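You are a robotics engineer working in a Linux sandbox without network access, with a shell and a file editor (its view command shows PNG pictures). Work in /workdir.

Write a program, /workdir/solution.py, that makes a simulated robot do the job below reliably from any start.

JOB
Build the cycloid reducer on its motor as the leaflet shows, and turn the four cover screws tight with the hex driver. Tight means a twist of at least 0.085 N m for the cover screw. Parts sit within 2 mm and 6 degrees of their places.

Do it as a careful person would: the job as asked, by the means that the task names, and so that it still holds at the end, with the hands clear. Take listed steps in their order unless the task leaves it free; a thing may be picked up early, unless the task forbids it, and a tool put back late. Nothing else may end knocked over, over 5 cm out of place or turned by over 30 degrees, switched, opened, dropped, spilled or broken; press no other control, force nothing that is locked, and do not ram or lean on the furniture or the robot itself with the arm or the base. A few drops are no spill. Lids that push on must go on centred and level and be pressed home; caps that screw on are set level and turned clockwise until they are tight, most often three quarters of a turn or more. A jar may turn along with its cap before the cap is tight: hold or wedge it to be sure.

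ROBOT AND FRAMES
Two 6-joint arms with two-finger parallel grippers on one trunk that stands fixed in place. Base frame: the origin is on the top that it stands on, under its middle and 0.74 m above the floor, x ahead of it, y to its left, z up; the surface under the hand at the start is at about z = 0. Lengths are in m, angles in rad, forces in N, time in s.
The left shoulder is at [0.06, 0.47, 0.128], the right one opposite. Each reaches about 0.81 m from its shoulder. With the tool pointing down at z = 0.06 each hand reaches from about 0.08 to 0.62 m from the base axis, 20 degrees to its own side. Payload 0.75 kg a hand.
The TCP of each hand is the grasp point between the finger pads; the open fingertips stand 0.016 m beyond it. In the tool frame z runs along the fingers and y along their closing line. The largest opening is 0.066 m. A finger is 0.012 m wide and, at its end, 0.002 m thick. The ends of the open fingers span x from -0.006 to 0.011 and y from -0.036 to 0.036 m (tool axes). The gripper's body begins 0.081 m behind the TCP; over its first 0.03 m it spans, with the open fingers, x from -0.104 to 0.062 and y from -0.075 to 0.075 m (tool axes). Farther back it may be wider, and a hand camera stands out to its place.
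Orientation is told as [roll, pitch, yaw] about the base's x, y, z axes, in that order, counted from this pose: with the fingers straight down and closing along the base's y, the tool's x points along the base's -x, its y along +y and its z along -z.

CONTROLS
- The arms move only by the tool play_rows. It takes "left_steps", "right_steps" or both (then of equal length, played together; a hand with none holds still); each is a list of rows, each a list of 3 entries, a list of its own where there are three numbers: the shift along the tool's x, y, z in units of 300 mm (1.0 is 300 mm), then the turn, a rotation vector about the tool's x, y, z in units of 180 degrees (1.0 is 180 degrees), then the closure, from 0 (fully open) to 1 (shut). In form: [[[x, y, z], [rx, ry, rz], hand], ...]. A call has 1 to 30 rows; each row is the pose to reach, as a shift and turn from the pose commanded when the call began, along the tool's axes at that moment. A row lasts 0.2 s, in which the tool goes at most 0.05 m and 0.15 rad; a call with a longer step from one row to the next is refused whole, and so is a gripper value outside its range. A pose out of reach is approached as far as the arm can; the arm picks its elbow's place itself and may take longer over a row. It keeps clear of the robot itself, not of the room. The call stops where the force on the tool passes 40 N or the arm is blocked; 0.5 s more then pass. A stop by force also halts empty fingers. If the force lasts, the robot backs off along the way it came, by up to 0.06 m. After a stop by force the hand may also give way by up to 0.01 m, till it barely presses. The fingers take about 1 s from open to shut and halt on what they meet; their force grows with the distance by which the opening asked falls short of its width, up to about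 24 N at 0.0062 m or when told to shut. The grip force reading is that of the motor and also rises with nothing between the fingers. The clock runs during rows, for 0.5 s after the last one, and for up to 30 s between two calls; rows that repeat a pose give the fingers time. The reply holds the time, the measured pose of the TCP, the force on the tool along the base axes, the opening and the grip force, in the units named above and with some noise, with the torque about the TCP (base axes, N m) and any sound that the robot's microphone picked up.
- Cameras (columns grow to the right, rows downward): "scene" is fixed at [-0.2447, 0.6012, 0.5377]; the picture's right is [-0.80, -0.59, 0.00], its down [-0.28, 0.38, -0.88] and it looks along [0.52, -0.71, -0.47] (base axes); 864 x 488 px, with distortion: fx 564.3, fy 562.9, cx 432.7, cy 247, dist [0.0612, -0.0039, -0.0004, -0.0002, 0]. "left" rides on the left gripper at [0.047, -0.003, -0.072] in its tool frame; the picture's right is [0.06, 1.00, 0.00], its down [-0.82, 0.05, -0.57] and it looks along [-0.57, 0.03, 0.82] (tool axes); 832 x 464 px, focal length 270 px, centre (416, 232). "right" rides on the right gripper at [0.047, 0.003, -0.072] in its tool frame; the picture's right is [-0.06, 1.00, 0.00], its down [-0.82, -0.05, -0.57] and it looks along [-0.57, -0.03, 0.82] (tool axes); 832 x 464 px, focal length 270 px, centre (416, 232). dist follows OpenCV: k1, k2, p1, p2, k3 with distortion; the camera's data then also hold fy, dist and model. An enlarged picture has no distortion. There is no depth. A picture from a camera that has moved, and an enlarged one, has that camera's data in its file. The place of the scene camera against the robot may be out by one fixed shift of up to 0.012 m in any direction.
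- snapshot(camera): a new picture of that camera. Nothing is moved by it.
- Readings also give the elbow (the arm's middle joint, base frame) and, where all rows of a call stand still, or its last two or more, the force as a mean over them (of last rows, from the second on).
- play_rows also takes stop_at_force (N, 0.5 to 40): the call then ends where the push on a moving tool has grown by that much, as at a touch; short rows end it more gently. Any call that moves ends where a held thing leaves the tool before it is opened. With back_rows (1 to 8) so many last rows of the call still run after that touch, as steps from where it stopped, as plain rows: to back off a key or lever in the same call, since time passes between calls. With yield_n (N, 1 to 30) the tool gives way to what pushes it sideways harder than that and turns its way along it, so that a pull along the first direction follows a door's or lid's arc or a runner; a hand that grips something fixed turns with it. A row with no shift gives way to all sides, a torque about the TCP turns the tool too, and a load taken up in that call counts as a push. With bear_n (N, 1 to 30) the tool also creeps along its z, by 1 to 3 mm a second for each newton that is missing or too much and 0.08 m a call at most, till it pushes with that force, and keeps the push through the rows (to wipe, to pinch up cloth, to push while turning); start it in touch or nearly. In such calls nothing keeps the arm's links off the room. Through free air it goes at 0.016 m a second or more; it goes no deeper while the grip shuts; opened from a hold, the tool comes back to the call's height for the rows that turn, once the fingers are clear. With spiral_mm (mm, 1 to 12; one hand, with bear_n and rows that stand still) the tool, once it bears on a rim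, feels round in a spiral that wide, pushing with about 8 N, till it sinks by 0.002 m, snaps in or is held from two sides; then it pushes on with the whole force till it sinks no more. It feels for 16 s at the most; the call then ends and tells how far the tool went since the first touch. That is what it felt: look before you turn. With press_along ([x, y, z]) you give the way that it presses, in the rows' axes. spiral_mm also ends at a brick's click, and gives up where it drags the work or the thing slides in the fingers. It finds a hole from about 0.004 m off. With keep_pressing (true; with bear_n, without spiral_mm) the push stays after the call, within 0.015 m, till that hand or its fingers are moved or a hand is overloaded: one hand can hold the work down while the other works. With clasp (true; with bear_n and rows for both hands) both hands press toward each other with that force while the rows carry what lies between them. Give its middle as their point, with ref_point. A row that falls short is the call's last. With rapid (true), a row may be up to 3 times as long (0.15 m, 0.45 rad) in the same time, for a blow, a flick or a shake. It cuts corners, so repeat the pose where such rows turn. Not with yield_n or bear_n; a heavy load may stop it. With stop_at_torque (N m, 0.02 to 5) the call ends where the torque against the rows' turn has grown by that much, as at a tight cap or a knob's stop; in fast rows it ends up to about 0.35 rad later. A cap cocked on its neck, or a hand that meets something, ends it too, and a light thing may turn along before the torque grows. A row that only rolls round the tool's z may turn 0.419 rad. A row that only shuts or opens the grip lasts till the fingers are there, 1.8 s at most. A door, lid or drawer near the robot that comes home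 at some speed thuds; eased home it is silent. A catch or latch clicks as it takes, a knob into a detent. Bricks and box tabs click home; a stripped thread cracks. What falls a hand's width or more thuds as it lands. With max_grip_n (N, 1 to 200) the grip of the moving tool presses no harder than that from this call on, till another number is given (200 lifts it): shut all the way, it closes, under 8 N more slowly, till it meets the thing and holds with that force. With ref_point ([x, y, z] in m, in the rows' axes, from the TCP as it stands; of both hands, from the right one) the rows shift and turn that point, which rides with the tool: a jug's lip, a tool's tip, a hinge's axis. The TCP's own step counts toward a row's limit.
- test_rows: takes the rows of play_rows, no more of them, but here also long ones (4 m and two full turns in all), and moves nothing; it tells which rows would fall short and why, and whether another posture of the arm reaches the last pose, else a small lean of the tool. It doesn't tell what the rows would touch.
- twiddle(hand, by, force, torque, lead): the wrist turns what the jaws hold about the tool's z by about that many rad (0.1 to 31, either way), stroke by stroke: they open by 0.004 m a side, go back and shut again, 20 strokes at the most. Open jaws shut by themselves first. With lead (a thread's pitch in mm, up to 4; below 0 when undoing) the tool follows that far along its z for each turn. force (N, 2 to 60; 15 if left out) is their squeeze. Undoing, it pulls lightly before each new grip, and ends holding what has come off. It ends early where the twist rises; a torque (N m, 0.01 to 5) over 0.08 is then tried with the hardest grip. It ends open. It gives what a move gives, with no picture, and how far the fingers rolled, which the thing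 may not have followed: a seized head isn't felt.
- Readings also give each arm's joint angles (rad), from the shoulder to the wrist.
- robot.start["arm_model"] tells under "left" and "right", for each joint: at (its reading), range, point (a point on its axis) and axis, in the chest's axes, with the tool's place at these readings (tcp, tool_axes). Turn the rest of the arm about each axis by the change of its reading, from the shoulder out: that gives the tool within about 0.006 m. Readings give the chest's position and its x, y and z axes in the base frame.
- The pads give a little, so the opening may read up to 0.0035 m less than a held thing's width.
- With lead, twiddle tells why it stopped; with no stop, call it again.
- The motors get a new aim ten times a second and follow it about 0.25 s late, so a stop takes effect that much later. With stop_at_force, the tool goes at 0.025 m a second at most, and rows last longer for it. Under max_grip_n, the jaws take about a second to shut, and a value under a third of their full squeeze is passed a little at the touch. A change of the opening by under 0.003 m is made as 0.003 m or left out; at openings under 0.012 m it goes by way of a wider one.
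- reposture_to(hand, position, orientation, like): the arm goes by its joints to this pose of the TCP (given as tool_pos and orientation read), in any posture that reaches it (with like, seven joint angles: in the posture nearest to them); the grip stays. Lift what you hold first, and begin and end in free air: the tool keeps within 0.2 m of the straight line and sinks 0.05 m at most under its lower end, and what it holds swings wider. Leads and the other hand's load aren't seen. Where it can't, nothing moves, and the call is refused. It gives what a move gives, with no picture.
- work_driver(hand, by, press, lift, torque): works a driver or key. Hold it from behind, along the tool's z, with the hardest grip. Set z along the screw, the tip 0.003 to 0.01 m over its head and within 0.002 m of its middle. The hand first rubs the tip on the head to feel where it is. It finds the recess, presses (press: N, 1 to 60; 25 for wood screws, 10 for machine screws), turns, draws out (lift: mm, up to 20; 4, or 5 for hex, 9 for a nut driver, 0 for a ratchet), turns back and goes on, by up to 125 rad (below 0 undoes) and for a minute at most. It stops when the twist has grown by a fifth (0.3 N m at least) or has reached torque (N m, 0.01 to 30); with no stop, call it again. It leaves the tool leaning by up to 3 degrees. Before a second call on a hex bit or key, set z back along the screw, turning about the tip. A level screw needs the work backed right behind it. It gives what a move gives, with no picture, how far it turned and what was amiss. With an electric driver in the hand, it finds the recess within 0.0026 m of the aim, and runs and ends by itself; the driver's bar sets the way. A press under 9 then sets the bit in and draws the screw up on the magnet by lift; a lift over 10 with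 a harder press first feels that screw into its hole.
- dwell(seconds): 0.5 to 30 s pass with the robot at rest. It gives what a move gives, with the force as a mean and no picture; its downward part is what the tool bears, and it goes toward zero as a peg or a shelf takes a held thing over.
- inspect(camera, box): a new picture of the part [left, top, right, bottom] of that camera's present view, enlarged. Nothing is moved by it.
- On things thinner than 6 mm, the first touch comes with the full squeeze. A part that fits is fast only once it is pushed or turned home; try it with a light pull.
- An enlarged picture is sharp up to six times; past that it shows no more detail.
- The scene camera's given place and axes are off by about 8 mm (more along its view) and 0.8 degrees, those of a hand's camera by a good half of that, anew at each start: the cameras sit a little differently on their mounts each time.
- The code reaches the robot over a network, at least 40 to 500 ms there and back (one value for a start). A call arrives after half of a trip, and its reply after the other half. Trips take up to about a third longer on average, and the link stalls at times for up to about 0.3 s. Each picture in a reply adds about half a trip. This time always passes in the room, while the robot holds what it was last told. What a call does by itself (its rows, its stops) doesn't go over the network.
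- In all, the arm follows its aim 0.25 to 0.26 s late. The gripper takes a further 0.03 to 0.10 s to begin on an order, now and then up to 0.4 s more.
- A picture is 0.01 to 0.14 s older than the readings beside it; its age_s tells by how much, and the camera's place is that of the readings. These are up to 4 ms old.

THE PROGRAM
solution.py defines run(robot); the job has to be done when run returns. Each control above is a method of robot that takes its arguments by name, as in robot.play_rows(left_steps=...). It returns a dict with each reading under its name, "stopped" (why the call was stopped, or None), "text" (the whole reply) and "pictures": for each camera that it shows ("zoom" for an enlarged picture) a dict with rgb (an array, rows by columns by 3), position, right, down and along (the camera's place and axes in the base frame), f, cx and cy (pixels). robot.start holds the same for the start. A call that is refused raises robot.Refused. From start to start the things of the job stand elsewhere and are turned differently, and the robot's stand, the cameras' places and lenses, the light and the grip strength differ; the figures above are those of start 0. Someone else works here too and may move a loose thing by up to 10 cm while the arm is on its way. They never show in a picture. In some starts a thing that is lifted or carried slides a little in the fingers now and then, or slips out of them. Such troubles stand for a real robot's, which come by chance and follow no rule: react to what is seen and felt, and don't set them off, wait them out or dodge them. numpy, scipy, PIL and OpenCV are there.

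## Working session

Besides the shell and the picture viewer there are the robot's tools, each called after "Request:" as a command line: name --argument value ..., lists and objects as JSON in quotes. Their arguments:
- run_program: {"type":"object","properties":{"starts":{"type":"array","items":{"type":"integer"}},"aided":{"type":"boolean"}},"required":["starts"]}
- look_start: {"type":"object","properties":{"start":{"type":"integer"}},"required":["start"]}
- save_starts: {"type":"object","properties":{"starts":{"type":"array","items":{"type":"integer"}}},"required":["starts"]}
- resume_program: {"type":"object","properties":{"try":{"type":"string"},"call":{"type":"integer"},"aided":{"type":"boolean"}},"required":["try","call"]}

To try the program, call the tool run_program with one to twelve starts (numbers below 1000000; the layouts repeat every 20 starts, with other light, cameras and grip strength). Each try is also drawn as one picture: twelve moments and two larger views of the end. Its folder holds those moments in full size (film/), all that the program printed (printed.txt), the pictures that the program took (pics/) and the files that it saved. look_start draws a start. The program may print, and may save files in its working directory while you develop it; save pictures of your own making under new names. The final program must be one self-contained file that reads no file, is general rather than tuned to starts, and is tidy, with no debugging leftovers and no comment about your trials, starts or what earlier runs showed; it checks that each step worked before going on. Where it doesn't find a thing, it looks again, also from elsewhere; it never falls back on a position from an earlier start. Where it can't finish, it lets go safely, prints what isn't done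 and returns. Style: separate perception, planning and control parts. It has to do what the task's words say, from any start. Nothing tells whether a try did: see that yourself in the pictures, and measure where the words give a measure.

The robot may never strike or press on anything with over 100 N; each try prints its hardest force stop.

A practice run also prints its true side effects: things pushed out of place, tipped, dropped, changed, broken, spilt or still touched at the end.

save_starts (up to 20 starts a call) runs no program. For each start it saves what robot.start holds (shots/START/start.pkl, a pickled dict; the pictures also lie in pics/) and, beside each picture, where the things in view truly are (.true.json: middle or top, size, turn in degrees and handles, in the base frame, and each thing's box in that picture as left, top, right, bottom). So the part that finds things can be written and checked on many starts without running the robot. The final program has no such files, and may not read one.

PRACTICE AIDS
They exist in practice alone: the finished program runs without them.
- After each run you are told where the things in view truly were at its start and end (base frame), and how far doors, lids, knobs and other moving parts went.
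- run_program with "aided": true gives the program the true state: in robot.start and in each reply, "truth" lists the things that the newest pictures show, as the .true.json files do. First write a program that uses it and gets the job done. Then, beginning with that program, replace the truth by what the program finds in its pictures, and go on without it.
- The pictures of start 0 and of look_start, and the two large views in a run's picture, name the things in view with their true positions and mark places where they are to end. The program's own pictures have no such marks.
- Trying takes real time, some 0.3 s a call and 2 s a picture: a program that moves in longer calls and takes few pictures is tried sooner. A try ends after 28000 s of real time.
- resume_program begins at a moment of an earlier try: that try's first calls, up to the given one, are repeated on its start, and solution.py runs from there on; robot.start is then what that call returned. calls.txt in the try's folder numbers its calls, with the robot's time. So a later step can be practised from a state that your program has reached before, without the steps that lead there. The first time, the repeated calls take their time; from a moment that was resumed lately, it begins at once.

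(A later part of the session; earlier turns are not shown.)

```bash
cd /workdir && F(){ sed 's/^\[[0-9 s]*\] *//; s/ [0-9.]*s$//; s/ trim.*//; s/ tilt 0//' | cut -c1-120; }; echo 123disc; awk '/===== disc/,/seated_disc/' runs/063_start123/log.txt | awk '/insert/,0' | F | head -50; echo 126roller; awk '/===== roller 4/,/seated_roller/' runs/063_start126/log.txt | awk '/insert/,0' | F | head -40;  grep -B3 "TROUBLE.*roller" runs/063_start12[03]/log.txt | cut -c1-170
```

```text
123disc
insert left lean 0
075_held_disc 0.86/470 [ 1.5 -0.  -0.2 -0.2 -0.1  0.1] true-err [-2.7 -0.5 -0. ] yaw -0.0
076_assembly 0.64/655 [-0.3 -0.  -0.4 -0.2  0.1  0.1] 
sink -> [-0.4  0.4 -0.9 -0.1  0.1 -0.1]
lower -> [-0.  -0.5 17.4 -0.5 -0.2 -0.1] F[3.4, -5.5, 14.2]
circle -> [-0.  -0.2 17.5 -0.1 -0.1 -0.1] F[7.4, -12.3, 9.1] (0.0025, 5)
circle -> [-0.3  0.4 17.4 -0.1  0.1 -0.1] F[4.5, -8.5, 12.2] (0.003, 8)
077_held_disc 0.86/472 [ 0.  -0.   0.1 -0.4 -0.6  0. ] true-err [-2.5 -0.1  0.1] yaw -0.2 tilt 1
078_assembly 0.67/732 [ 0.   0.2 -0.3 -0.2  0.1  0.1] 
sink -> [-0.1  0.2 -0.2  0.1  0.1 -0.1]
lower -> [ 0.4 -0.3 17.4 -0.7 -0.4 -0.1] F[2.3, -3.4, 11.5]
circle -> [ 0.4 -0.5 17.4 -0.1 -0.1  0.2] F[6.7, -11.8, 8.9] (0.0025, 5)
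circle -> [ 0.3  0.1 17.1 -0.1  0.   0.1] F[5.8, -10.7, 12.9] (0.003, 8)
079_held_disc 0.84/469 [ 0.  -0.   0.2 -0.3 -0.4 -0. ] true-err [-2.8 -0.9 -0.3] yaw -0.0
080_assembly 0.65/733 [-0.1  0.2 -0.4 -0.2  0.1  0.1] 
sink -> [-0.5  0.7 -3.1  0.5  0.4 -0.2]
lower -> [ 0.  -0.7 17.4 -0.3 -0.1 -0.2] F[2.7, -6.1, 13.8]
circle -> [-0.1 -0.5 17.4 -0.1 -0.1  0.1] F[-0.2, 2.3, 3.2] (0.0025, 5)
circle -> [-0.6 -0.3 17.  -0.1  0.2 -0.2] F[6.3, -9.9, 14.5] (0.003, 8)
081_held_disc 0.84/469 [ 0.  -0.   0.2 -0.3 -0.9 -0.1] true-err [-2.3 -0.6  0.1] yaw -0.5 tilt 1
082_assembly 0.65/799 [-0.2  0.3 -0.2 -0.3  0.1  0.1] 
sink -> [-0.7  0.6 -1.1  0.   0.1 -0. ]
lower -> [-0.1 -0.1 17.  -0.5 -0.2 -0. ] F[2.0, -2.9, 10.0]
circle -> [-0.5  0.5 17.1 -0.3 -0.   0. ] F[-3.0, 4.3, -0.5] (0.0025, 5)
circle -> [-0.6  0.4 17.  -0.5 -0.1  0.1] F[6.3, -9.7, 12.3] (0.003, 8)
083_held_disc 0.85/471 [ 0.   0.   0.   0.1 -0.3  0. ] true-err [-2.4 -0.1  0.4] yaw -0.2
084_assembly 0.65/830 [-0.3  0.5  0.  -0.3  0.   0.1] 
sink -> [ 0.2  0.1 -0.4  0.1 -0.1  0. ]
lower -> [ 0.2  0.8 17.2 -0.1 -0.2  0.1] F[2.0, -1.0, 9.6]
circle -> [ 0.   0.6 17.2  0.  -0.   0.1] F[4.2, -6.2, 6.0] (0.0025, 5)
circle -> [-0.1  0.8 17.2 -0.1 -0.1  0. ] F[6.1, -10.4, 13.4] (0.003, 8)
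085_held_disc 0.85/471 [ 0.   0.  -0.   0.1 -0.3 -0. ] true-err [-2.  -0.5 -0.3] yaw -0.2
086_assembly 0.68/834 [ 0.   0.2 -0.4 -0.2  0.1  0.1] 
sink -> [-0.1  0.6  0.4  0.2  0.1 -0.1]
lower -> [-0.1 -0.1 17.3 -0.2 -0.2 -0. ] F[-2.4, 4.7, 6.7]
circle -> [ 0.  -0.7 17.5 -0.1 -0.1 -0.2] F[7.8, -12.4, 8.0] (0.0025, 5)
circle -> [ 0.2 -0.8 17.4 -0.4 -0.1 -0. ] F[7.7, -11.7, 12.4] (0.003, 8)
087_held_disc 0.85/470 [-0.   0.   0.   0.   0.2  0. ] true-err [-2.4 -0.6  0.2] yaw -0.2
088_assembly 0.62/789 [-0.2  0.1 -0.3 -0.3  0.1  0.1] 
sink -> [-0.3 -0.4  0.6  0.2  0.1 -0.1]
lower -> [ 0.8 -1.   1.9 -0.4 -0.2 -0.1] F[-4.0, 5.3, -3.8]
089_seated_disc 0.88/603 [-0.   0.3  0.4  0.2 -0.3 -0.3] true-err [-2.7 -0.4 -0.6] yaw -0.4
126roller
insert left lean 0
050_held_roller 0.91/184 [ 2.8 -0.8 -0.2  0.  -0.   0.4] true-err [-0.4 -3.2  0.1]
051_assembly 0.63/868 [-0.5  0.1 -0.2  0.2 -0.3  0.1] 
sink -> [-0.2 -0.1 -0.4  0.  -0.1  0. ]
lower -> [ 0.5 -0.6 20.5 -0.6 -0.4 -0. ] F[-1.9, 4.0, 7.5]
circle -> [ 0.1 -1.4 20.6 -0.1 -0.1 -0.1] F[5.7, -10.8, 8.9] (0.0025, 5)
circle -> [-0.3 -0.1 20.4  0.  -0.  -0.2] F[2.8, -4.9, 11.5] (0.003, 8)
052_held_roller 0.94/186 [-0.  -0.   0.3  0.2 -0.5  0.5] true-err [-0.4 -2.6 -0. ] tilt 1
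053_assembly 0.57/883 [-0.4  0.3 -0.5  0.2 -0.3  0.1] 
sink -> [ 1.8 -1.5  0.8 -0.1 -0.2 -0. ]
lower -> [ 1.2 -0.1 20.7 -0.5 -0.2  0. ] F[-1.1, 1.8, 7.7]
circle -> [ 0.7  0.2 20.7 -0.4 -0.2 -0.1] F[1.5, -3.5, 3.7] (0.0025, 5)
circle -> [ 0.8 -0.7 20.8 -0.   0.2  0.2] F[4.7, -7.6, 11.6] (0.003, 8)
054_held_roller 0.94/186 [-0.   0.   0.2  0.  -0.3  0. ] true-err [-0.7 -3.7 -0.4]
055_assembly 0.58/883 [-0.7 -0.1 -0.4  0.1 -0.2  0.2] 
sink -> [0.7 0.1 0.8 0.1 0.2 0.1]
lower -> [ 1.1 -0.9 20.6 -0.5 -0.5  0.1] F[3.5, -4.4, 13.4]
circle -> [ 0.6 -0.1 20.4 -0.2 -0.1 -0.3] F[1.0, -1.2, 3.7] (0.0025, 5)
circle -> [ 0.5 -0.4 20.3 -0.2 -0.1 -0. ] F[4.9, -9.4, 12.8] (0.003, 8)
056_held_roller 0.93/183 [-0.1  0.   0.4  0.1 -0.2  0.5] true-err [-0.8 -3.3 -0.9]
057_assembly 0.61/886 [-0.6  0.2 -0.5  0.3 -0.3  0.1] 
sink -> [ 0.9  0.2 -0.8  0.1  0.  -0. ]
lower -> [ 0.6  0.1 20.6 -0.7 -0.2  0.1] F[0.2, -0.1, 10.9]
circle -> [ 0.1  0.6 20.6 -0.4 -0.  -0. ] F[1.7, -1.6, 3.9] (0.0025, 5)
circle -> [-1.2  1.1 19.1  0.1  0.3 -0.2] F[5.4, -9.2, 12.0] (0.003, 8)
058_held_roller 0.95/183 [-0.3  0.1  1.2 -2.6 -9.   0. ] true-err [-0.5 -3.2 -0.8] tilt 9
059_assembly 0.56/874 [-0.6  0.2 -0.4  0.2 -0.3  0.1] 
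sink -> [-0.6 -0.6 -1.2 -0.1 -0.2 -0.2]
lower -> [-0.9  0.1 20.6 -0.5 -0.4  0.3] F[5.0, -7.7, 12.2]
circle -> [ 0.3  0.3 20.3 -0.2 -0.4  0.1] F[5.0, -7.0, 6.9] (0.0025, 5)
circle -> [ 0.2 -0.1 20.2 -0.1 -0.1  0.3] F[6.9, -10.9, 12.0] (0.003, 8)
060_held_roller 0.96/180 [-0.  -0.   0.2  0.2 -0.6 -0. ] true-err [-0.1 -2.9 -0.5] tilt 1
061_assembly 0.64/838 [-0.4  0.4 -0.4  0.3 -0.3  0.1] 
sink -> [ 0.2  0.3  0.4  0.2 -0.1 -0.2]
lower -> [ 0.2 -0.7 20.7 -0.7 -0.3  0.1] F[2.9, -5.3, 8.0]
circle -> [ 0.9  1.6 13.8  0.5  0.3  0.1] F[6.8, -10.9, 1.2] (0.0025, 5)
lower -> [ 1.5  1.4  0.4  0.1 -0.1  0.2] F[-3.8, 7.1, 0.7]
062_seated_roller 0.91/298 [-0.2  0.1 -0.4 -0.1 -0.  -0. ] true-err [-0.7 -3.1 -0.7]
runs/063_start120/log.txt-[277 483s]  048_seated_roller 0.79/298 [ 0.5  0.1 -0.2 -0.1 -0.1  0. ] true-err [-3.2  1.4  0.1] tilt 0 0.0s
runs/063_start120/log.txt-[277 483s] fit ===== roller 6
runs/063_start120/log.txt-[281 497s]  049_fallen_roller 0.47/243 [  1.1  -0.9  -2.4  69.1  69.  -69.4] true-err [ -47.6 -154.5  -58.4] tilt 0 0.1s
runs/063_start120/log.txt:[281 497s] TROUBLE Trouble('the roller is not where it was seen')
runs/063_start120/log.txt-[308 535s] find_parts -> {'roller': 1, 'cam': 1, 'disc': 1, 'flange': 1, 'bearing': 1, 'cover': 1, 'screw': 4}
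runs/063_start120/log.txt-[308 535s] fit ===== roller 6
runs/063_start120/log.txt-[311 546s]  050_fallen_roller 0.33/299 [  -0.1    1.9   -0.6  126.9    0.8 -126.9] true-err [ -49.3 -153.6  -56.6] tilt 0 0.1s
runs/063_start120/log.txt:[311 546s] TROUBLE Trouble('the roller is not where it was seen')
--
runs/063_start123/log.txt-[74 139s] find_parts -> {'roller': 7, 'cam': 1, 'disc': 1, 'flange': 1, 'bearing': 1, 'cover': 1, 'screw': 4}
runs/063_start123/log.txt-[74 139s] fit ===== roller 0
runs/063_start123/log.txt-[76 173s]  022_fallen_roller 0.00/0 [11.1  1.8  2.9  0.   0.   0. ] true-err [ 24.8 -63.9   2.9] tilt 0 0.1s
runs/063_start123/log.txt:[76 173s] TROUBLE Trouble('the roller is not where it was seen')
```

```bash
cd /workdir && wc -l src/* && cat dev.py
```

```text
   119 src/a_math.py
   259 src/b_vision.py
   159 src/c1_parts.py
   161 src/c2_spot.py
   109 src/c3_fit.py
    75 src/d_chain.py
    46 src/d_chain2.py
   123 src/e1_plan.py
   121 src/e2_scene.py
   227 src/e3_grasp.py
    52 src/e4_drive.py
   182 src/f_arm.py
   150 src/g_cell.py
   169 src/h_fit.py
   234 src/i_drive.py
    92 src/z_run.py
  2278 total
"""dev harness: logs, overlays, resumable state"""
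import os,sys,pickle,time,traceback,copy
import sol
from sol import *
from s3 import NAMES
np.set_printoptions(linewidth=200,suppress=True,precision=1)
def mmdeg(t): return np.round(np.asarray(t)*[1000,1000,1000,57.3,57.3,57.3],1)
G=dict(calls=0,t=0,truth=[],n=0,depth=0,t0=time.time(),reply=None,trouble=0)
def log(*a):
    if G.get('quiet') and a[0]=='sink': return
    with open('log.txt','a') as f: print('[%d %.0fs]'%(G['calls'],G['t'])+' '*G['depth'],*a,file=f)
class Spy:
    def __init__(s,r): s.r=r;s.start=r.start;s.Refused=r.Refused
    def __getattr__(s,k):
        if k.startswith('__'): raise AttributeError(k)
        def f(**kw):
            G['calls']+=1;r=getattr(s.r,k)(**kw);G['t']=r.get('time',G['t'])
            if 'truth' in r and r.get('pictures'): G['truth']=r['truth']
            if 'left_force' in r: G['reply']=r
            x=[l for l in r['text'].split('\n') if l and not l.startswith(('stops so far','time','left_','right_','chest','left joints','right joints'))]
            if x and k!='inspect': log('TEXT',k,' | '.join(x)[:300])
            return r
        return f
def overlay(view,shape,T,im=None,col=(255,0,255),r=12):
    im=view.rgb[...,::-1].copy() if im is None else im
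    cs,_=cv2.findContours(view.blocked,cv2.RETR_LIST,cv2.CHAIN_APPROX_SIMPLE);cv2.drawContours(im,cs,-1,(0,160,255),1)
    _,px,_=visible_edges(view,shape,T)
    for u in px: cv2.circle(im,tuple(np.round((u-0.5)*16).astype(int).tolist()),r,col,-1,cv2.LINE_AA,4)
    return im
def vstate(s):
    d={k:v for k,v in s.__dict__.items() if k not in('colours','_blurred','rgb','blocked')}
    d['jpg']=cv2.imencode('.jpg',s.rgb,[1,97,cv2.IMWRITE_JPEG_SAMPLING_FACTOR,cv2.IMWRITE_JPEG_SAMPLING_FACTOR_444])[1];d['png']=cv2.imencode('.png',s.blocked)[1];return d
def vload(s,d):
    s.__dict__.update(d);s.rgb=cv2.imdecode(s.__dict__.pop('jpg'),1);s.blocked=cv2.imdecode(s.__dict__.pop('png'),0);s._blurred={}
View.__getstate__=vstate;View.__setstate__=vload
def kind_named(n): return getattr(sol,n.upper())
Kind.__reduce__=lambda s:(kind_named,(s.name,))
def terr(kind,T):
    c=apply(T,kind.middle);ts=[t for t in G['truth'] if NAMES.get(t['name'])==kind.name]
    if not ts: return ''
    t=min(ts,key=lambda t:norm(c-t['centre']));s='true-err %s'%((c-t['centre'])*1000)
    if kind.period and kind is not DRIVER: s+=' yaw %.1f'%(wrap(heading(T[:3,0])-(t['yaw']+{'cam':0,'cover':0}.get(kind.name,30))*DEG,kind.period)/DEG)
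    return s+' tilt %s'%t['tilt']
nest=[0]
def spyfit(name,describe):
    old=getattr(sol,name)
    def f(*a,**kw):
        nest[0]+=1;t=time.process_time()
        try: r=old(*a,**kw)
        finally: nest[0]-=1
        if nest[0]==0:
            G['n']+=1;view,shape,guess,kind=describe(*a);os.makedirs('fits',exist_ok=True);fn='fits/%03d_%s%s'%(G['n'],name[4:],'_'+kind.name if kind else '')
            cv2.imwrite(fn+'.jpg',overlay(view,shape,r.pose));pickle.dump((name,a,kw,r.pose,G['truth']),open(fn+'.pkl','wb'))
            c=kind.middle if kind else np.zeros(3)
            log(fn[5:],'%.2f/%d'%(r.share,r.count),mmdeg(difference(r.pose@pose(c),guess@pose(c))),terr(kind,r.pose) if kind else '','%.1fs'%(time.process_time()-t))
        return r
    setattr(sol,name,f)
def spy(cls,name,before=None,after=None):
    old=getattr(cls,name)
    def f(*a,**kw):
        if before: log(name,before(*a,**kw))
        G['depth']+=1
        try: r=old(*a,**kw)
        finally: G['depth']-=1
        if after: log(name,'->',after(r,*a,**kw))
        return r
    setattr(cls,name,f)
def force(A): return 'F%s'%G['reply'][A.side+'_force']
def lean(H): return 'lean %.0f'%(math.acos(min(1,-H[2,2]))/DEG)
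def install():
    spyfit('fit_fingers',lambda v,h,o:(v,finger_shape(o),h,None))
    spyfit('fit_motor',lambda v,s,g,*r:(v,s,g,None))
    spyfit('fit_resting',lambda v,k,p,*a:(v,k.shape,p,k))
    spyfit('fit_fallen',lambda v,k,p,*a:(v,k.shape,p,k))
    spyfit('fit_held',lambda v,k,h,g,*a:(v,held_screw_shape() if k is SCREW else k.shape,h@g,k))
    spyfit('fit_assembly',lambda v,s,m,*a:(v,s,m,None))
    spyfit('fit_seated',lambda v,k,s,*a:(v,head_shape() if k is SCREW else k.shape,s,k))
    spy(Arm,'sink',after=lambda r,A,H,h:'%s trim %s'%(mmdeg(difference(A.hand,shifted(H,h*UP))),A.trim[:3]*1000))
    spy(Arm,'lower',after=lambda r,A,H,*a:'%s %s'%(mmdeg(difference(A.hand,H)),force(A)))
    spy(Arm,'circle',after=lambda r,A,H,*a:'%s %s %s'%(mmdeg(difference(A.hand,H)),force(A),a[1:]))
    spy(Arm,'push',after=lambda r,A,H,*a:'%s %s'%(mmdeg(difference(A.hand,H)),force(A)))
    spy(Fitter,'take',lambda s,A,t,g:'%s %s at %s %s cost %.1f'%(A.side,t.kind.name,np.round(t.middle*1000),lean(t.pose@g.hand),g.cost),lambda r,s,A,*a:'w %.1f'%(A.opening*1000))
    spy(Fitter,'set_down',lambda s,A,T:T[:3,3]*1000)
    spy(Fitter,'insert',lambda s,A,*a:'%s %s'%(A.side,lean(A.hand)))
    spy(Fitter,'press_home',lambda s,t,*a:'',lambda r,*a:r.side)
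    spy(Fitter,'fit',lambda s,seat:'===== %s %d'%(seat.kind.name,len(s.scene.seated(seat.kind))))
    spy(Scene,'find_parts',after=lambda r,s,v:'%s'%{k.name:len(s.loose(k)) for k in PARTS if s.loose(k)})
    spy(Scene,'find_fixtures',after=lambda r,s,v:'%s %s'%(r,{k:(np.round(p[:2,3]*1000).tolist(),round(heading(p[:3,0])/DEG)) for k,p in s.fixtures.items()}))
    def tz(top): return [t['foot_top_z'][1] for t in G['truth'] if t['name']=='cover screw' and norm(np.array(t['centre'][:2])-top[:2])<.018]
    def ty(top): return [t['yaw'] for t in G['truth'] if t['name']=='cover screw' and norm(np.array(t['centre'][:2])-top[:2])<.018]
    def hd(s): return mmdeg(pose_twist(inverse(s.first_hold)@s.arm.held))
    oldpo=Driver.poise
    def poise(s,p,y):
        G['quiet']=1
        try: oldpo(s,p,y)
        finally: G['quiet']=0
        G['poised']=s.tip-p
    Driver.poise=poise
    oldpk=Driver.set_bit
    def set_bit(s,k):
        top=k.top;m=s.aim.shift;y0=k.yaw;r=oldpk(s,k)
        log('peck yaw %.0f (%s) aim %s poised %s tip %s %s left %.1f T %s held %s %s hy %.0f'%(y0/DEG,[round(wrap(y0-(y+30)*DEG,SIXTH)/DEG) for y in ty(top)],m[:2]*1000,G['poised'][:2]*1000,(s.tip-top)*1000,'in' if r else 'OUT',k.left*1000,tz(top),hd(s),tq(s.arm),heading(s.arm.hand[:3,1])/DEG));return r
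    Driver.set_bit=set_bit
    def tq(A): return 'Q%.2f'%G['reply'][A.side+'_torque'][2]
    oldre=Driver.resisted
    def resisted(s,o,*a):
        r=oldre(s,o,*a);G.setdefault('steps',[]).append('%s/%.1f%s'%(tq(s.arm),(s.arm.opening-o)*1000,'!'*r));return r
    Driver.resisted=resisted
    spy(Driver,'turn',after=lambda r,s,k,e,o:'%.0f tip %s %s %s'%(e/DEG,(s.tip-k.top)*1000,'STOP'*r,' '.join(G.pop('steps',[]))))
    spy(Driver,'still_resists',after=lambda r,s,o:'%s %s'%(r,' '.join(G.pop('steps',[]))))
    spy(Driver,'sight',after=lambda r,s,sc,y:'left %.1f T %s'%(r.left*1000,tz(r.top)))
    spy(Driver,'enter_stand',lambda s,m,y:'seen-rest %s'%((m-apply(s.scene.tool.pose,STAND_DEPTH*UP))*1000),lambda r,s,m,y:'shift %s tip %s hy %.0f'%((r-m)*1000,(s.tip-m)*1000,heading(s.arm.hand[:3,1])/DEG))
    spyfit('fit_hole',lambda v,m:(v,Shape(0.3).ring(3.4,0),pose(m),None))
    oldct=sol.cam_twist
    def cam_twist(v,seat):
        r=oldct(v,seat);G['n']+=1;fn='fits/%03d_camtwist'%G['n'];P=seat@pose(rotation=rot_z(r))
        cv2.imwrite(fn+'.jpg',overlay(v,CAM.shape,P));pickle.dump(('cam_twist',(v,seat),{},P,G['truth']),open(fn+'.pkl','wb'))
        log(fn[5:],'%.1f'%(r/DEG),'true',[wrap(t['yaw']+90,360) for t in G['truth'] if NAMES.get(t['name'])=='cam']);return r
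    sol.cam_twist=cam_twist
    spy(Driver,'stow',lambda s:'')
    spy(Driver,'tighten',lambda s,sc:'===== %d left'%len(sc))
    old=Job.back_off
    def back_off(s):
        G['trouble']+=1;log('TROUBLE',repr(sys.exc_info()[1]));
        if G['trouble']>G.get('max_trouble',99): raise SystemExit_()
        return old(s)
    Job.back_off=back_off
    oldp=Job.persist
    def persist(s,step,tries):
        r=s.robot;s.robot=None
        for A in s.cell.arms: A.robot=None
        pickle.dump((s,G['n']),open('state_%d.pkl'%G['calls'],'wb'));s.robot=r
        for A in s.cell.arms: A.robot=r
        if G.get('until') and G['until'](s): raise SystemExit_()
        return oldp(s,step,tries)
    Job.persist=persist
class SystemExit_(Exception): pass
def go(robot,state=None,body=None,**kw):
    G.update(kw);install();robot=Spy(robot)
    try:
        if state is None: sol.run(robot)
        else:
            job,G['n']=pickle.load(open(state,'rb'));job.robot=robot
            for A in job.cell.arms: A.robot=robot
            job.driver.__dict__={**Driver(job.cell,job.scout,job.fitter).__dict__,**job.driver.__dict__}
            job.__dict__.setdefault('cam_true',True)
            G['calls']=int(state.split('_')[-1][:-4])
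            if body: body(job)
            else:
                Scout.get_bearings=lambda s:None;Job.__new__=lambda c,*a:job if a else object.__new__(c);Job.__init__=lambda s,r:None
                sol.run(robot)
    except SystemExit_: print('stopped by dev')
    except Exception: log(traceback.format_exc());print(traceback.format_exc()[-600:])
    print('calls',G['calls'],'sim %.0f'%G['t'],'real %.0f'%(time.time()-G['t0']),'troubles',G['trouble'])
```

```bash
cd /workdir && cat src/h_fit.py
```

```text
# ======================================================================================
# Control: taking, setting down and fitting
# ======================================================================================


class Fitter:
    """Moves things with the fingers."""

    def __init__(self, cell, scout):
        self.cell, self.scene, self.scout = cell, cell.scene, scout

    def take(self, arm, thing, grasp):
        kind, opening = thing.kind, grasp.width + PLAY
        clear = apply(thing.pose, kind.points)[:, 2].max() - apply(thing.pose @ grasp.hand, TIP_CORNERS)[:, 2].min() + 0.003
        hover = max(HOVER, clear + 0.014)
        arm.grip(opening)
        self.cell.go(arm, arm.posture(shifted(thing.pose @ grasp.hand, hover * UP)))
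        fit = fit_resting(arm.look(thing.middle, kind.size + 0.008), kind, thing.pose, 0.005)
        if fit.share < 0.5:
            raise Trouble("the %s is not under the fingers" % kind.name)
        thing.pose = fit.pose
        hand = thing.pose @ grasp.hand
        arm.sink(hand, clear)
        if arm.lower(hand, 0.001 if kind is SCREW else 0.0) > 0.004:
            raise Trouble("the fingers met something above the %s" % kind.name)
        held = inverse(arm.hand) @ thing.pose
        arm.grip(0)
        if not -0.0035 < arm.opening - grasp.width < 0.0025:
            raise Trouble("the fingers missed the %s" % kind.name)
        arm.load, arm.held = thing, shifted(held, (0, inverse(grasp.hand)[1, 3] - held[1, 3], 0))
        arm.rise(hover)

    def release(self, arm):
        """Eases the push, lets the load go where it is, and draws back."""
        sought = arm.chain.true_hand(arm.sought)
        arm.glide(shifted(sought, max(arm.hand[2, 3] - sought[2, 3] - 0.0007, 0) * UP))
        thing, arm.load = arm.load, None
        thing.pose = arm.hand @ arm.held
        arm.grip(arm.opening + PLAY)
        tips = apply(arm.hand, TIP_CORNERS)[:, 2].min()
        arm.rise(max(HOVER, apply(thing.pose, thing.kind.points)[:, 2].max() - tips + 0.015))

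    def set_down(self, arm, target):
        """Sets the load down on the bench in this pose."""
        thing, hand = arm.load, target @ inverse(arm.held)
        self.cell.go(arm, arm.posture(shifted(hand, HOVER * UP)))
        arm.sink(hand, 0.006)
        arm.lower(hand, 0.002)
        self.release(arm)
        thing.pose = target

    @staticmethod
    def coax(arm, hand, slack):
        """Lowers the load to this pose of the hand, circling where it catches; tells whether it got there."""
        efforts, beyond = ((), 0.002) if arm.load.kind is SCREW else (((0.0025, 5), (0.003, 8)), 0.0)
        left, tries = arm.lower(hand, beyond), 0
        while left > slack and tries < len(efforts):
            before, left, tries = left, arm.circle(hand, arm.held[:3, 3], *efforts[tries]), tries + 1
            if before - left > 0.002:
                left, tries = arm.lower(hand), 0
        return left <= slack

    def insert(self, arm, find_target, entry, slack):
        """Lowers the load into a seat, trying round about where it does not go in; gives the seat's pose."""
        aim = Aim(0.55 * MM)
        for _ in range(10):
            self.scout.check_hold(arm)
            target = find_target()
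            hand = shifted(target, aim.shift) @ inverse(arm.held)
            arm.sink(hand, entry + 0.003)
            if self.coax(arm, hand, slack):
                return target
            aim.learn(aim.shift, False)
            arm.glide(shifted(hand, (entry + CLEAR) * UP))
        raise Trouble("the %s does not go in" % arm.load.kind.name)

    @staticmethod
    def press_on(arm, seat):
        """Centres the ring in the fingers on the end of its shaft and pushes it down."""
        hand = seat @ inverse(arm.held)
        arm.circle(hand, arm.held[:3, 3], 0.002, 6)
        arm.push(hand, arm.held[:3, 3], 28)

    def press_home(self, thing, seat):
        """Pushes a ring down its shaft with both fingertips; gives the arm that did it."""
        plan = self.cell.planner(thing).press([seat @ turn for turn in thing.kind.turns()], 0.032)
        if plan.arm is None:
            raise Trouble("no arm can press the %s" % thing.kind.name)
        arm, left = plan.arm, thing.pose[2, 3] - seat[2, 3]
        self.cell.go(arm, arm.posture(shifted(plan.target @ plan.grasp.hand, (left + HOVER) * UP)))
        arm.grip(plan.grasp.width)
        seen = fit_seated(arm.look(thing.middle, 0.03), thing.kind, seat, [left], 0.002)
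        hand = pose([*seen.pose[:2, 3], seat[2, 3]], plan.target[:3, :3]) @ plan.grasp.hand
        arm.sink(hand, left + 0.004)
        arm.lower(hand)
        arm.push(hand, TIP_CORNERS.mean(0), 32)
        arm.glide(shifted(hand, (arm.height_over(hand) + HOVER) * UP), 0.005)
        return arm

    def true_cam(self):
        """Looks whether the disc has turned the cam on its shaft, and nudges the disc sideways till it is true."""
        disc, seat = self.scene.seated(DISC)[0], self.scene.fixtures["motor"] @ CAM_SEAT
        targets = [seat @ pose(-0.005 * UP, rot_z(turn)) for turn in (0, -0.4, 0.4)]
        plan = self.cell.planner(disc).press(targets, DISC.width + PLAY)
        if plan.arm is None:
            raise Trouble("no arm can reach the cam")
        arm, grasp = plan.arm, inverse(seat) @ plan.target @ plan.grasp.hand
        self.cell.go(arm, arm.posture(shifted(seat @ grasp, HOVER * UP)))
        arm.grip(plan.grasp.width)
        seat, reaches = self.scout.sight(arm, CAM_SEAT), {1: 0.0035, -1: 0.0035}
        hand = seat @ grasp
        for tries in range(16):
            twist = cam_twist(arm.look(apply(seat, CAM.height * UP), 0.015), seat)
            if abs(twist) < (2.5 + 0.12 * tries) * DEG:
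                return arm.rise(HOVER)
            if not tries:
                arm.sink(hand, 0.008)
                arm.lower(hand)
            way = 1 if twist < 0 else -1
            reaches[way] += 0.0004
            arm.move([arm.posture(shifted(hand, way * share * reaches[way] * hand[:3, 1]))
                      for share in (0.4, 0.7, 0.9, 1, 1, 1, 0.5, 0, 0)])
        raise Trouble("the cam does not turn")

    def check_seat(self, arm, thing, seat, heights):
        """Measures a part that was let go over its seat; gives how far it stands above it."""
        fit = fit_seated(arm.look(apply(seat, thing.kind.middle), thing.kind.size + 0.012), thing.kind, seat, heights)
        if fit.share < 0.4 or angle_between(fit.pose[:3, 2], seat[:3, 2]) > 5 * DEG:
            raise Trouble("the %s is not on its seat" % thing.kind.name)
        thing.pose = fit.pose
        return fit.pose[2, 3] - seat[2, 3]

    def fetch(self, seat):
        """Takes up a part for this seat, by way of better places on the bench if need be; gives its target."""
        motor = self.scene.fixtures["motor"]
        target, rise = motor @ seat.pose, seat.entry + CLEAR
        plans = [(self.cell.planner(thing).direct(target, rise), thing) for thing in self.scene.loose(seat.kind)]
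        plan, thing = min(plans, key=lambda pair: (not pair[1].on_motor, pair[0].cost))
        for _ in range(4):
            arms = sorted(self.cell.arms, key=lambda arm: (arm is not plan.arm, norm(arm.chain.shoulder - thing.middle)))
            self.scout.observe(arms, thing)
            plan, final = self.cell.planner(thing).plan(target, rise)
            if plan.arm is None:
                break
            self.take(plan.arm, thing, plan.grasp)
            if final:
                self.cell.go(plan.arm, plan.arm.posture(shifted(plan.target, rise * UP) @ inverse(plan.arm.held)))
                return plan.arm, inverse(motor) @ plan.target
            self.set_down(plan.arm, plan.target)
        raise Trouble("no way to bring the %s to its seat" % seat.kind.name)

    def fit(self, seat):
        """Brings a part to its seat and makes sure that it is home."""
        arm, place = self.fetch(seat)
        thing = arm.load
        home = self.insert(arm, lambda: self.scout.sight(arm, place), seat.entry, seat.slack)
        if seat.kind is BEARING:
            self.press_on(arm, home)
        self.release(arm)
        height = self.check_seat(arm, thing, home, np.arange(0, seat.slack + 0.002, 0.002))
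        for _ in range(3):
            if seat.kind is BEARING and height > 0.001:
                height = self.check_seat(self.press_home(thing, home), thing, home, np.arange(0, height + 0.002, 0.002))
        if height > 0.0015:
            raise Trouble("the %s stands %.0f mm above its seat" % (seat.kind.name, height / MM))
        twist = heading((inverse(home) @ thing.pose)[:3, 0]) if seat.kind.period else 0.0
        thing.pose, thing.seated = self.scene.fixtures["motor"] @ seat.pose @ pose(rotation=rot_z(twist)), True
```

```bash
cd /workdir && cat src/f_arm.py
```

```text
# ======================================================================================
# Control: one arm with its hand and camera
# ======================================================================================


class Trouble(Exception):
    """A step did not go as planned."""


class Stopped(Trouble):
    """The robot ended a move early."""


class Arm:
    """Moves one arm.  Poses are those of the real fingers; aim is the pose last commanded, as it is read.

    load is the thing in the fingers and held its pose in the hand's frame.
    """

    def __init__(self, robot, side):
        self.robot, self.side, self.chain = robot, side, Chain(side)
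        self.note(robot.start)
        self.aim, self.sought, self.aim_known = self.chain.command(self.angles), self.angles, False
        self.closure, self.trim = 0.0, np.zeros(6)
        self.lens = View(robot.start["pictures"][side])
        self.mount = self.given_mount = inverse(self.reading) @ self.lens.camera
        self.load, self.held, self.parked = None, None, False

    def note(self, reply):
        turn = Rotation.from_euler("xyz", reply[self.side + "_orientation"]).as_matrix() @ FINGERS_DOWN
        self.opening, self.twist = reply[self.side + "_grip_width"], reply[self.side + "_torque"][2]
        self.angles = np.delete(reply[self.side + "_joint angles"], 2)
        self.read(pose(reply[self.side + "_tool_pos"], turn))
        return reply

    def read(self, reading):
        angles = self.chain.angles(reading)
        self.reading, self.angles = reading, self.angles if angles is None else angles

    @property
    def hand(self):
        return self.chain.true_hand(self.angles)

    def posture(self, hand):
        angles = self.chain.reach(hand)
        if angles is None:
            raise Trouble("a pose is beyond the %s arm's reach" % self.side)
        return angles

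    def play(self, aims, **options):
        """Commands these poses, in rows that are short enough."""
        rows = []
        for last, aim in zip([self.aim] + aims, aims):
            step = difference(aim, last)
            count = math.ceil(max(norm(step[:3]) / 0.048, norm(step[3:]) / 0.145, 1))
            rows += [between(last, aim, (k + 1) / count) for k in range(count)]
        while rows:
            twists = []
            while rows and len(twists) < 30 and (not twists or norm(twists[-1][3:]) < 2.6):
                last = rows.pop(0)
                twists.append(pose_twist(inverse(self.aim) @ last))
            steps = [[(twist[:3] / 0.3).tolist(), (twist[3:] / math.pi).tolist(), self.closure] for twist in twists]
            reply = self.note(self.robot.play_rows(**{self.side + "_steps": steps}, **options))
            self.aim = last
            if reply["stopped"] or "out of reach" in reply["text"]:
                self.aim = self.reading if "now the measured" in reply["text"] else self.chain.command(self.angles)
                self.sought, self.aim_known = self.angles, False
                raise Stopped(reply["stopped"] or "the %s arm fell short" % self.side)

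    def move(self, postures, press=0.0, point=(0, 0, 0), **options):
        """Goes through these joint angles row by row, making up for the joints' sag and friction."""
        aims = [self.chain.command(angles, np.clip((angles - earlier) / 0.002, -1, 1), force, point)
                for angles, earlier, force in zip(postures, [self.sought] * 3 + postures, press * np.ones(len(postures)))]
        self.sought, self.parked = postures[-1], False
        self.play([pose(aim[:3, 3] + self.trim[:3], rot(self.trim[3:]) @ aim[:3, :3]) for aim in aims], **options)

    def nudge(self, motions, **options):
        """Moves the hand by these motions of the base frame, wherever the commanded pose may be."""
        self.play([self.aim @ inverse(self.hand) @ motion @ self.hand for motion in motions], **options)
        self.sought = self.angles

    def renew_aim(self):
        """Orders the present pose outright, so that the commanded pose is known."""
        aim = self.chain.command(self.angles)
        turn = Rotation.from_matrix(aim[:3, :3] @ FINGERS_DOWN).as_euler("xyz")
        self.note(self.robot.reposture_to(hand=self.side, position=aim[:3, 3].tolist(), orientation=turn.tolist(),
                                          like=np.insert(self.angles, 2, 0).tolist()))
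        self.aim, self.aim_known = aim, True

    def travel(self, obstacles, goal):
        """Goes to these joint angles round the obstacles."""
        if not self.aim_known:
            self.renew_aim()
        load = apply(self.held, self.load.kind.points) if self.load else None
        corners = plan_route(obstacles, self.chain, self.angles, goal, self.opening, load)
        if corners is None:
            raise Trouble("no clear way for the %s arm" % self.side)
        postures = [self.angles]
        for corner in corners:
            postures += row_steps(self.chain, postures[-1], corner) + [corner]
        self.sought, self.trim = self.angles, np.zeros(6)
        self.move(postures)

    def glide(self, hand, step=0.008, **options):
        """Goes straight to a pose, by at most this shift a row."""
        start = self.chain.true_hand(self.sought)
        way = difference(hand, start)
        count = math.ceil(max(norm(way[:3]) / step, norm(way[3:]) / 0.1, 1) - 1e-6)
        self.move([self.posture(between(start, hand, (k + 1) / count)) for k in range(count)], **options)

    def rise(self, height):
        """Goes straight up, and toward the shoulder where the arm is too short for that."""
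        self.glide(self.chain.true_hand(raised(self.chain, self.sought, height)))

    def sink(self, hand, height):
        """Comes down to this height over a pose by stages, and at each makes up for what the joints are off."""
        for extra, gain in ((0.009, 0.8), (0.004, 0.5), (0.0, 0.35)):
            goal = shifted(hand, (height + extra) * UP)
            self.sought = self.angles
            self.glide(goal, 0.003)
            self.trim += gain * difference(goal, self.hand)

    def height_over(self, hand):
        return self.hand[2, 3] - hand[2, 3]

    def lower(self, hand, beyond=0.0):
        """Goes down to a pose, or that much beyond, or till it meets something; gives the height that is left."""
        height = min(self.chain.true_hand(self.sought)[2, 3] - hand[2, 3], self.height_over(hand) + 0.001)
        while True:
            height, before = max(height - 0.003, -beyond), self.height_over(hand)
            self.glide(shifted(hand, height * UP), 0.001)
            left = self.height_over(hand)
            if height == -beyond or left - height > (0.0033 if before - left < 0.0012 else 0.005):
                return left

    def circle(self, hand, point, radius, force):
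        """Circles over a pose, at the present height, while this point of the hand presses straight down."""
        middle = shifted(hand, (self.height_over(hand) - 0.001) * UP)
        sizes = np.r_[np.linspace(0.3, 1, 6), np.ones(6), np.linspace(1, 0, 8)]
        self.move([self.posture(shifted(middle, size * radius * level(0.8 * k))) for k, size in enumerate(sizes)],
                  force, point)
        return self.height_over(hand)

    def push(self, hand, point, most):
        """Presses this point of the hand down toward a pose, the harder the less it gives."""
        force = 8
        with contextlib.suppress(Stopped):
            while force <= most:
                before = self.height_over(hand)
                self.glide(shifted(hand, max(before - 0.003, 0) * UP), 0.001, press=force, point=point)
                force += 4 if before - self.height_over(hand) < 0.0015 else 0

    def grip(self, opening):
        closure = float(np.clip(1 - opening / FULL_OPENING, 0, 1))
        if closure != self.closure:
            self.closure = closure
            self.play([self.aim])

    def picture(self, box):
        view = View(self.robot.inspect(camera=self.side, box=[float(edge) for edge in box])["pictures"]["zoom"])
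        self.read(view.camera @ inverse(self.given_mount))
        view.camera = self.hand @ self.mount
        block_fingers(view, self.hand, self.opening)
        return view

    def look(self, point, radius):
        """An enlarged picture of what lies within radius of this point."""
        local = apply(inverse(self.hand @ self.mount), point)
        size = np.array([self.lens.width, self.lens.height])
        half = size / 2 / np.clip(size[1] / 2 * local[2] ** 2 / norm(local) / radius / self.lens.f, 1, 6)
        middle = np.clip(self.lens.pixels(local), half, size - half)
        return self.picture([*(middle - half), *(middle + half)])

    def find_mount(self):
        """Finds the camera's seat on the hand from where it sees the open fingertips."""
        view = self.picture([187, 20, 645, 275.4])
        fit = fit_fingers(view, self.hand, self.opening)
        if fit.share > 0.8:
            self.mount = inverse(fit.pose) @ view.camera
        return fit.share > 0.8
```

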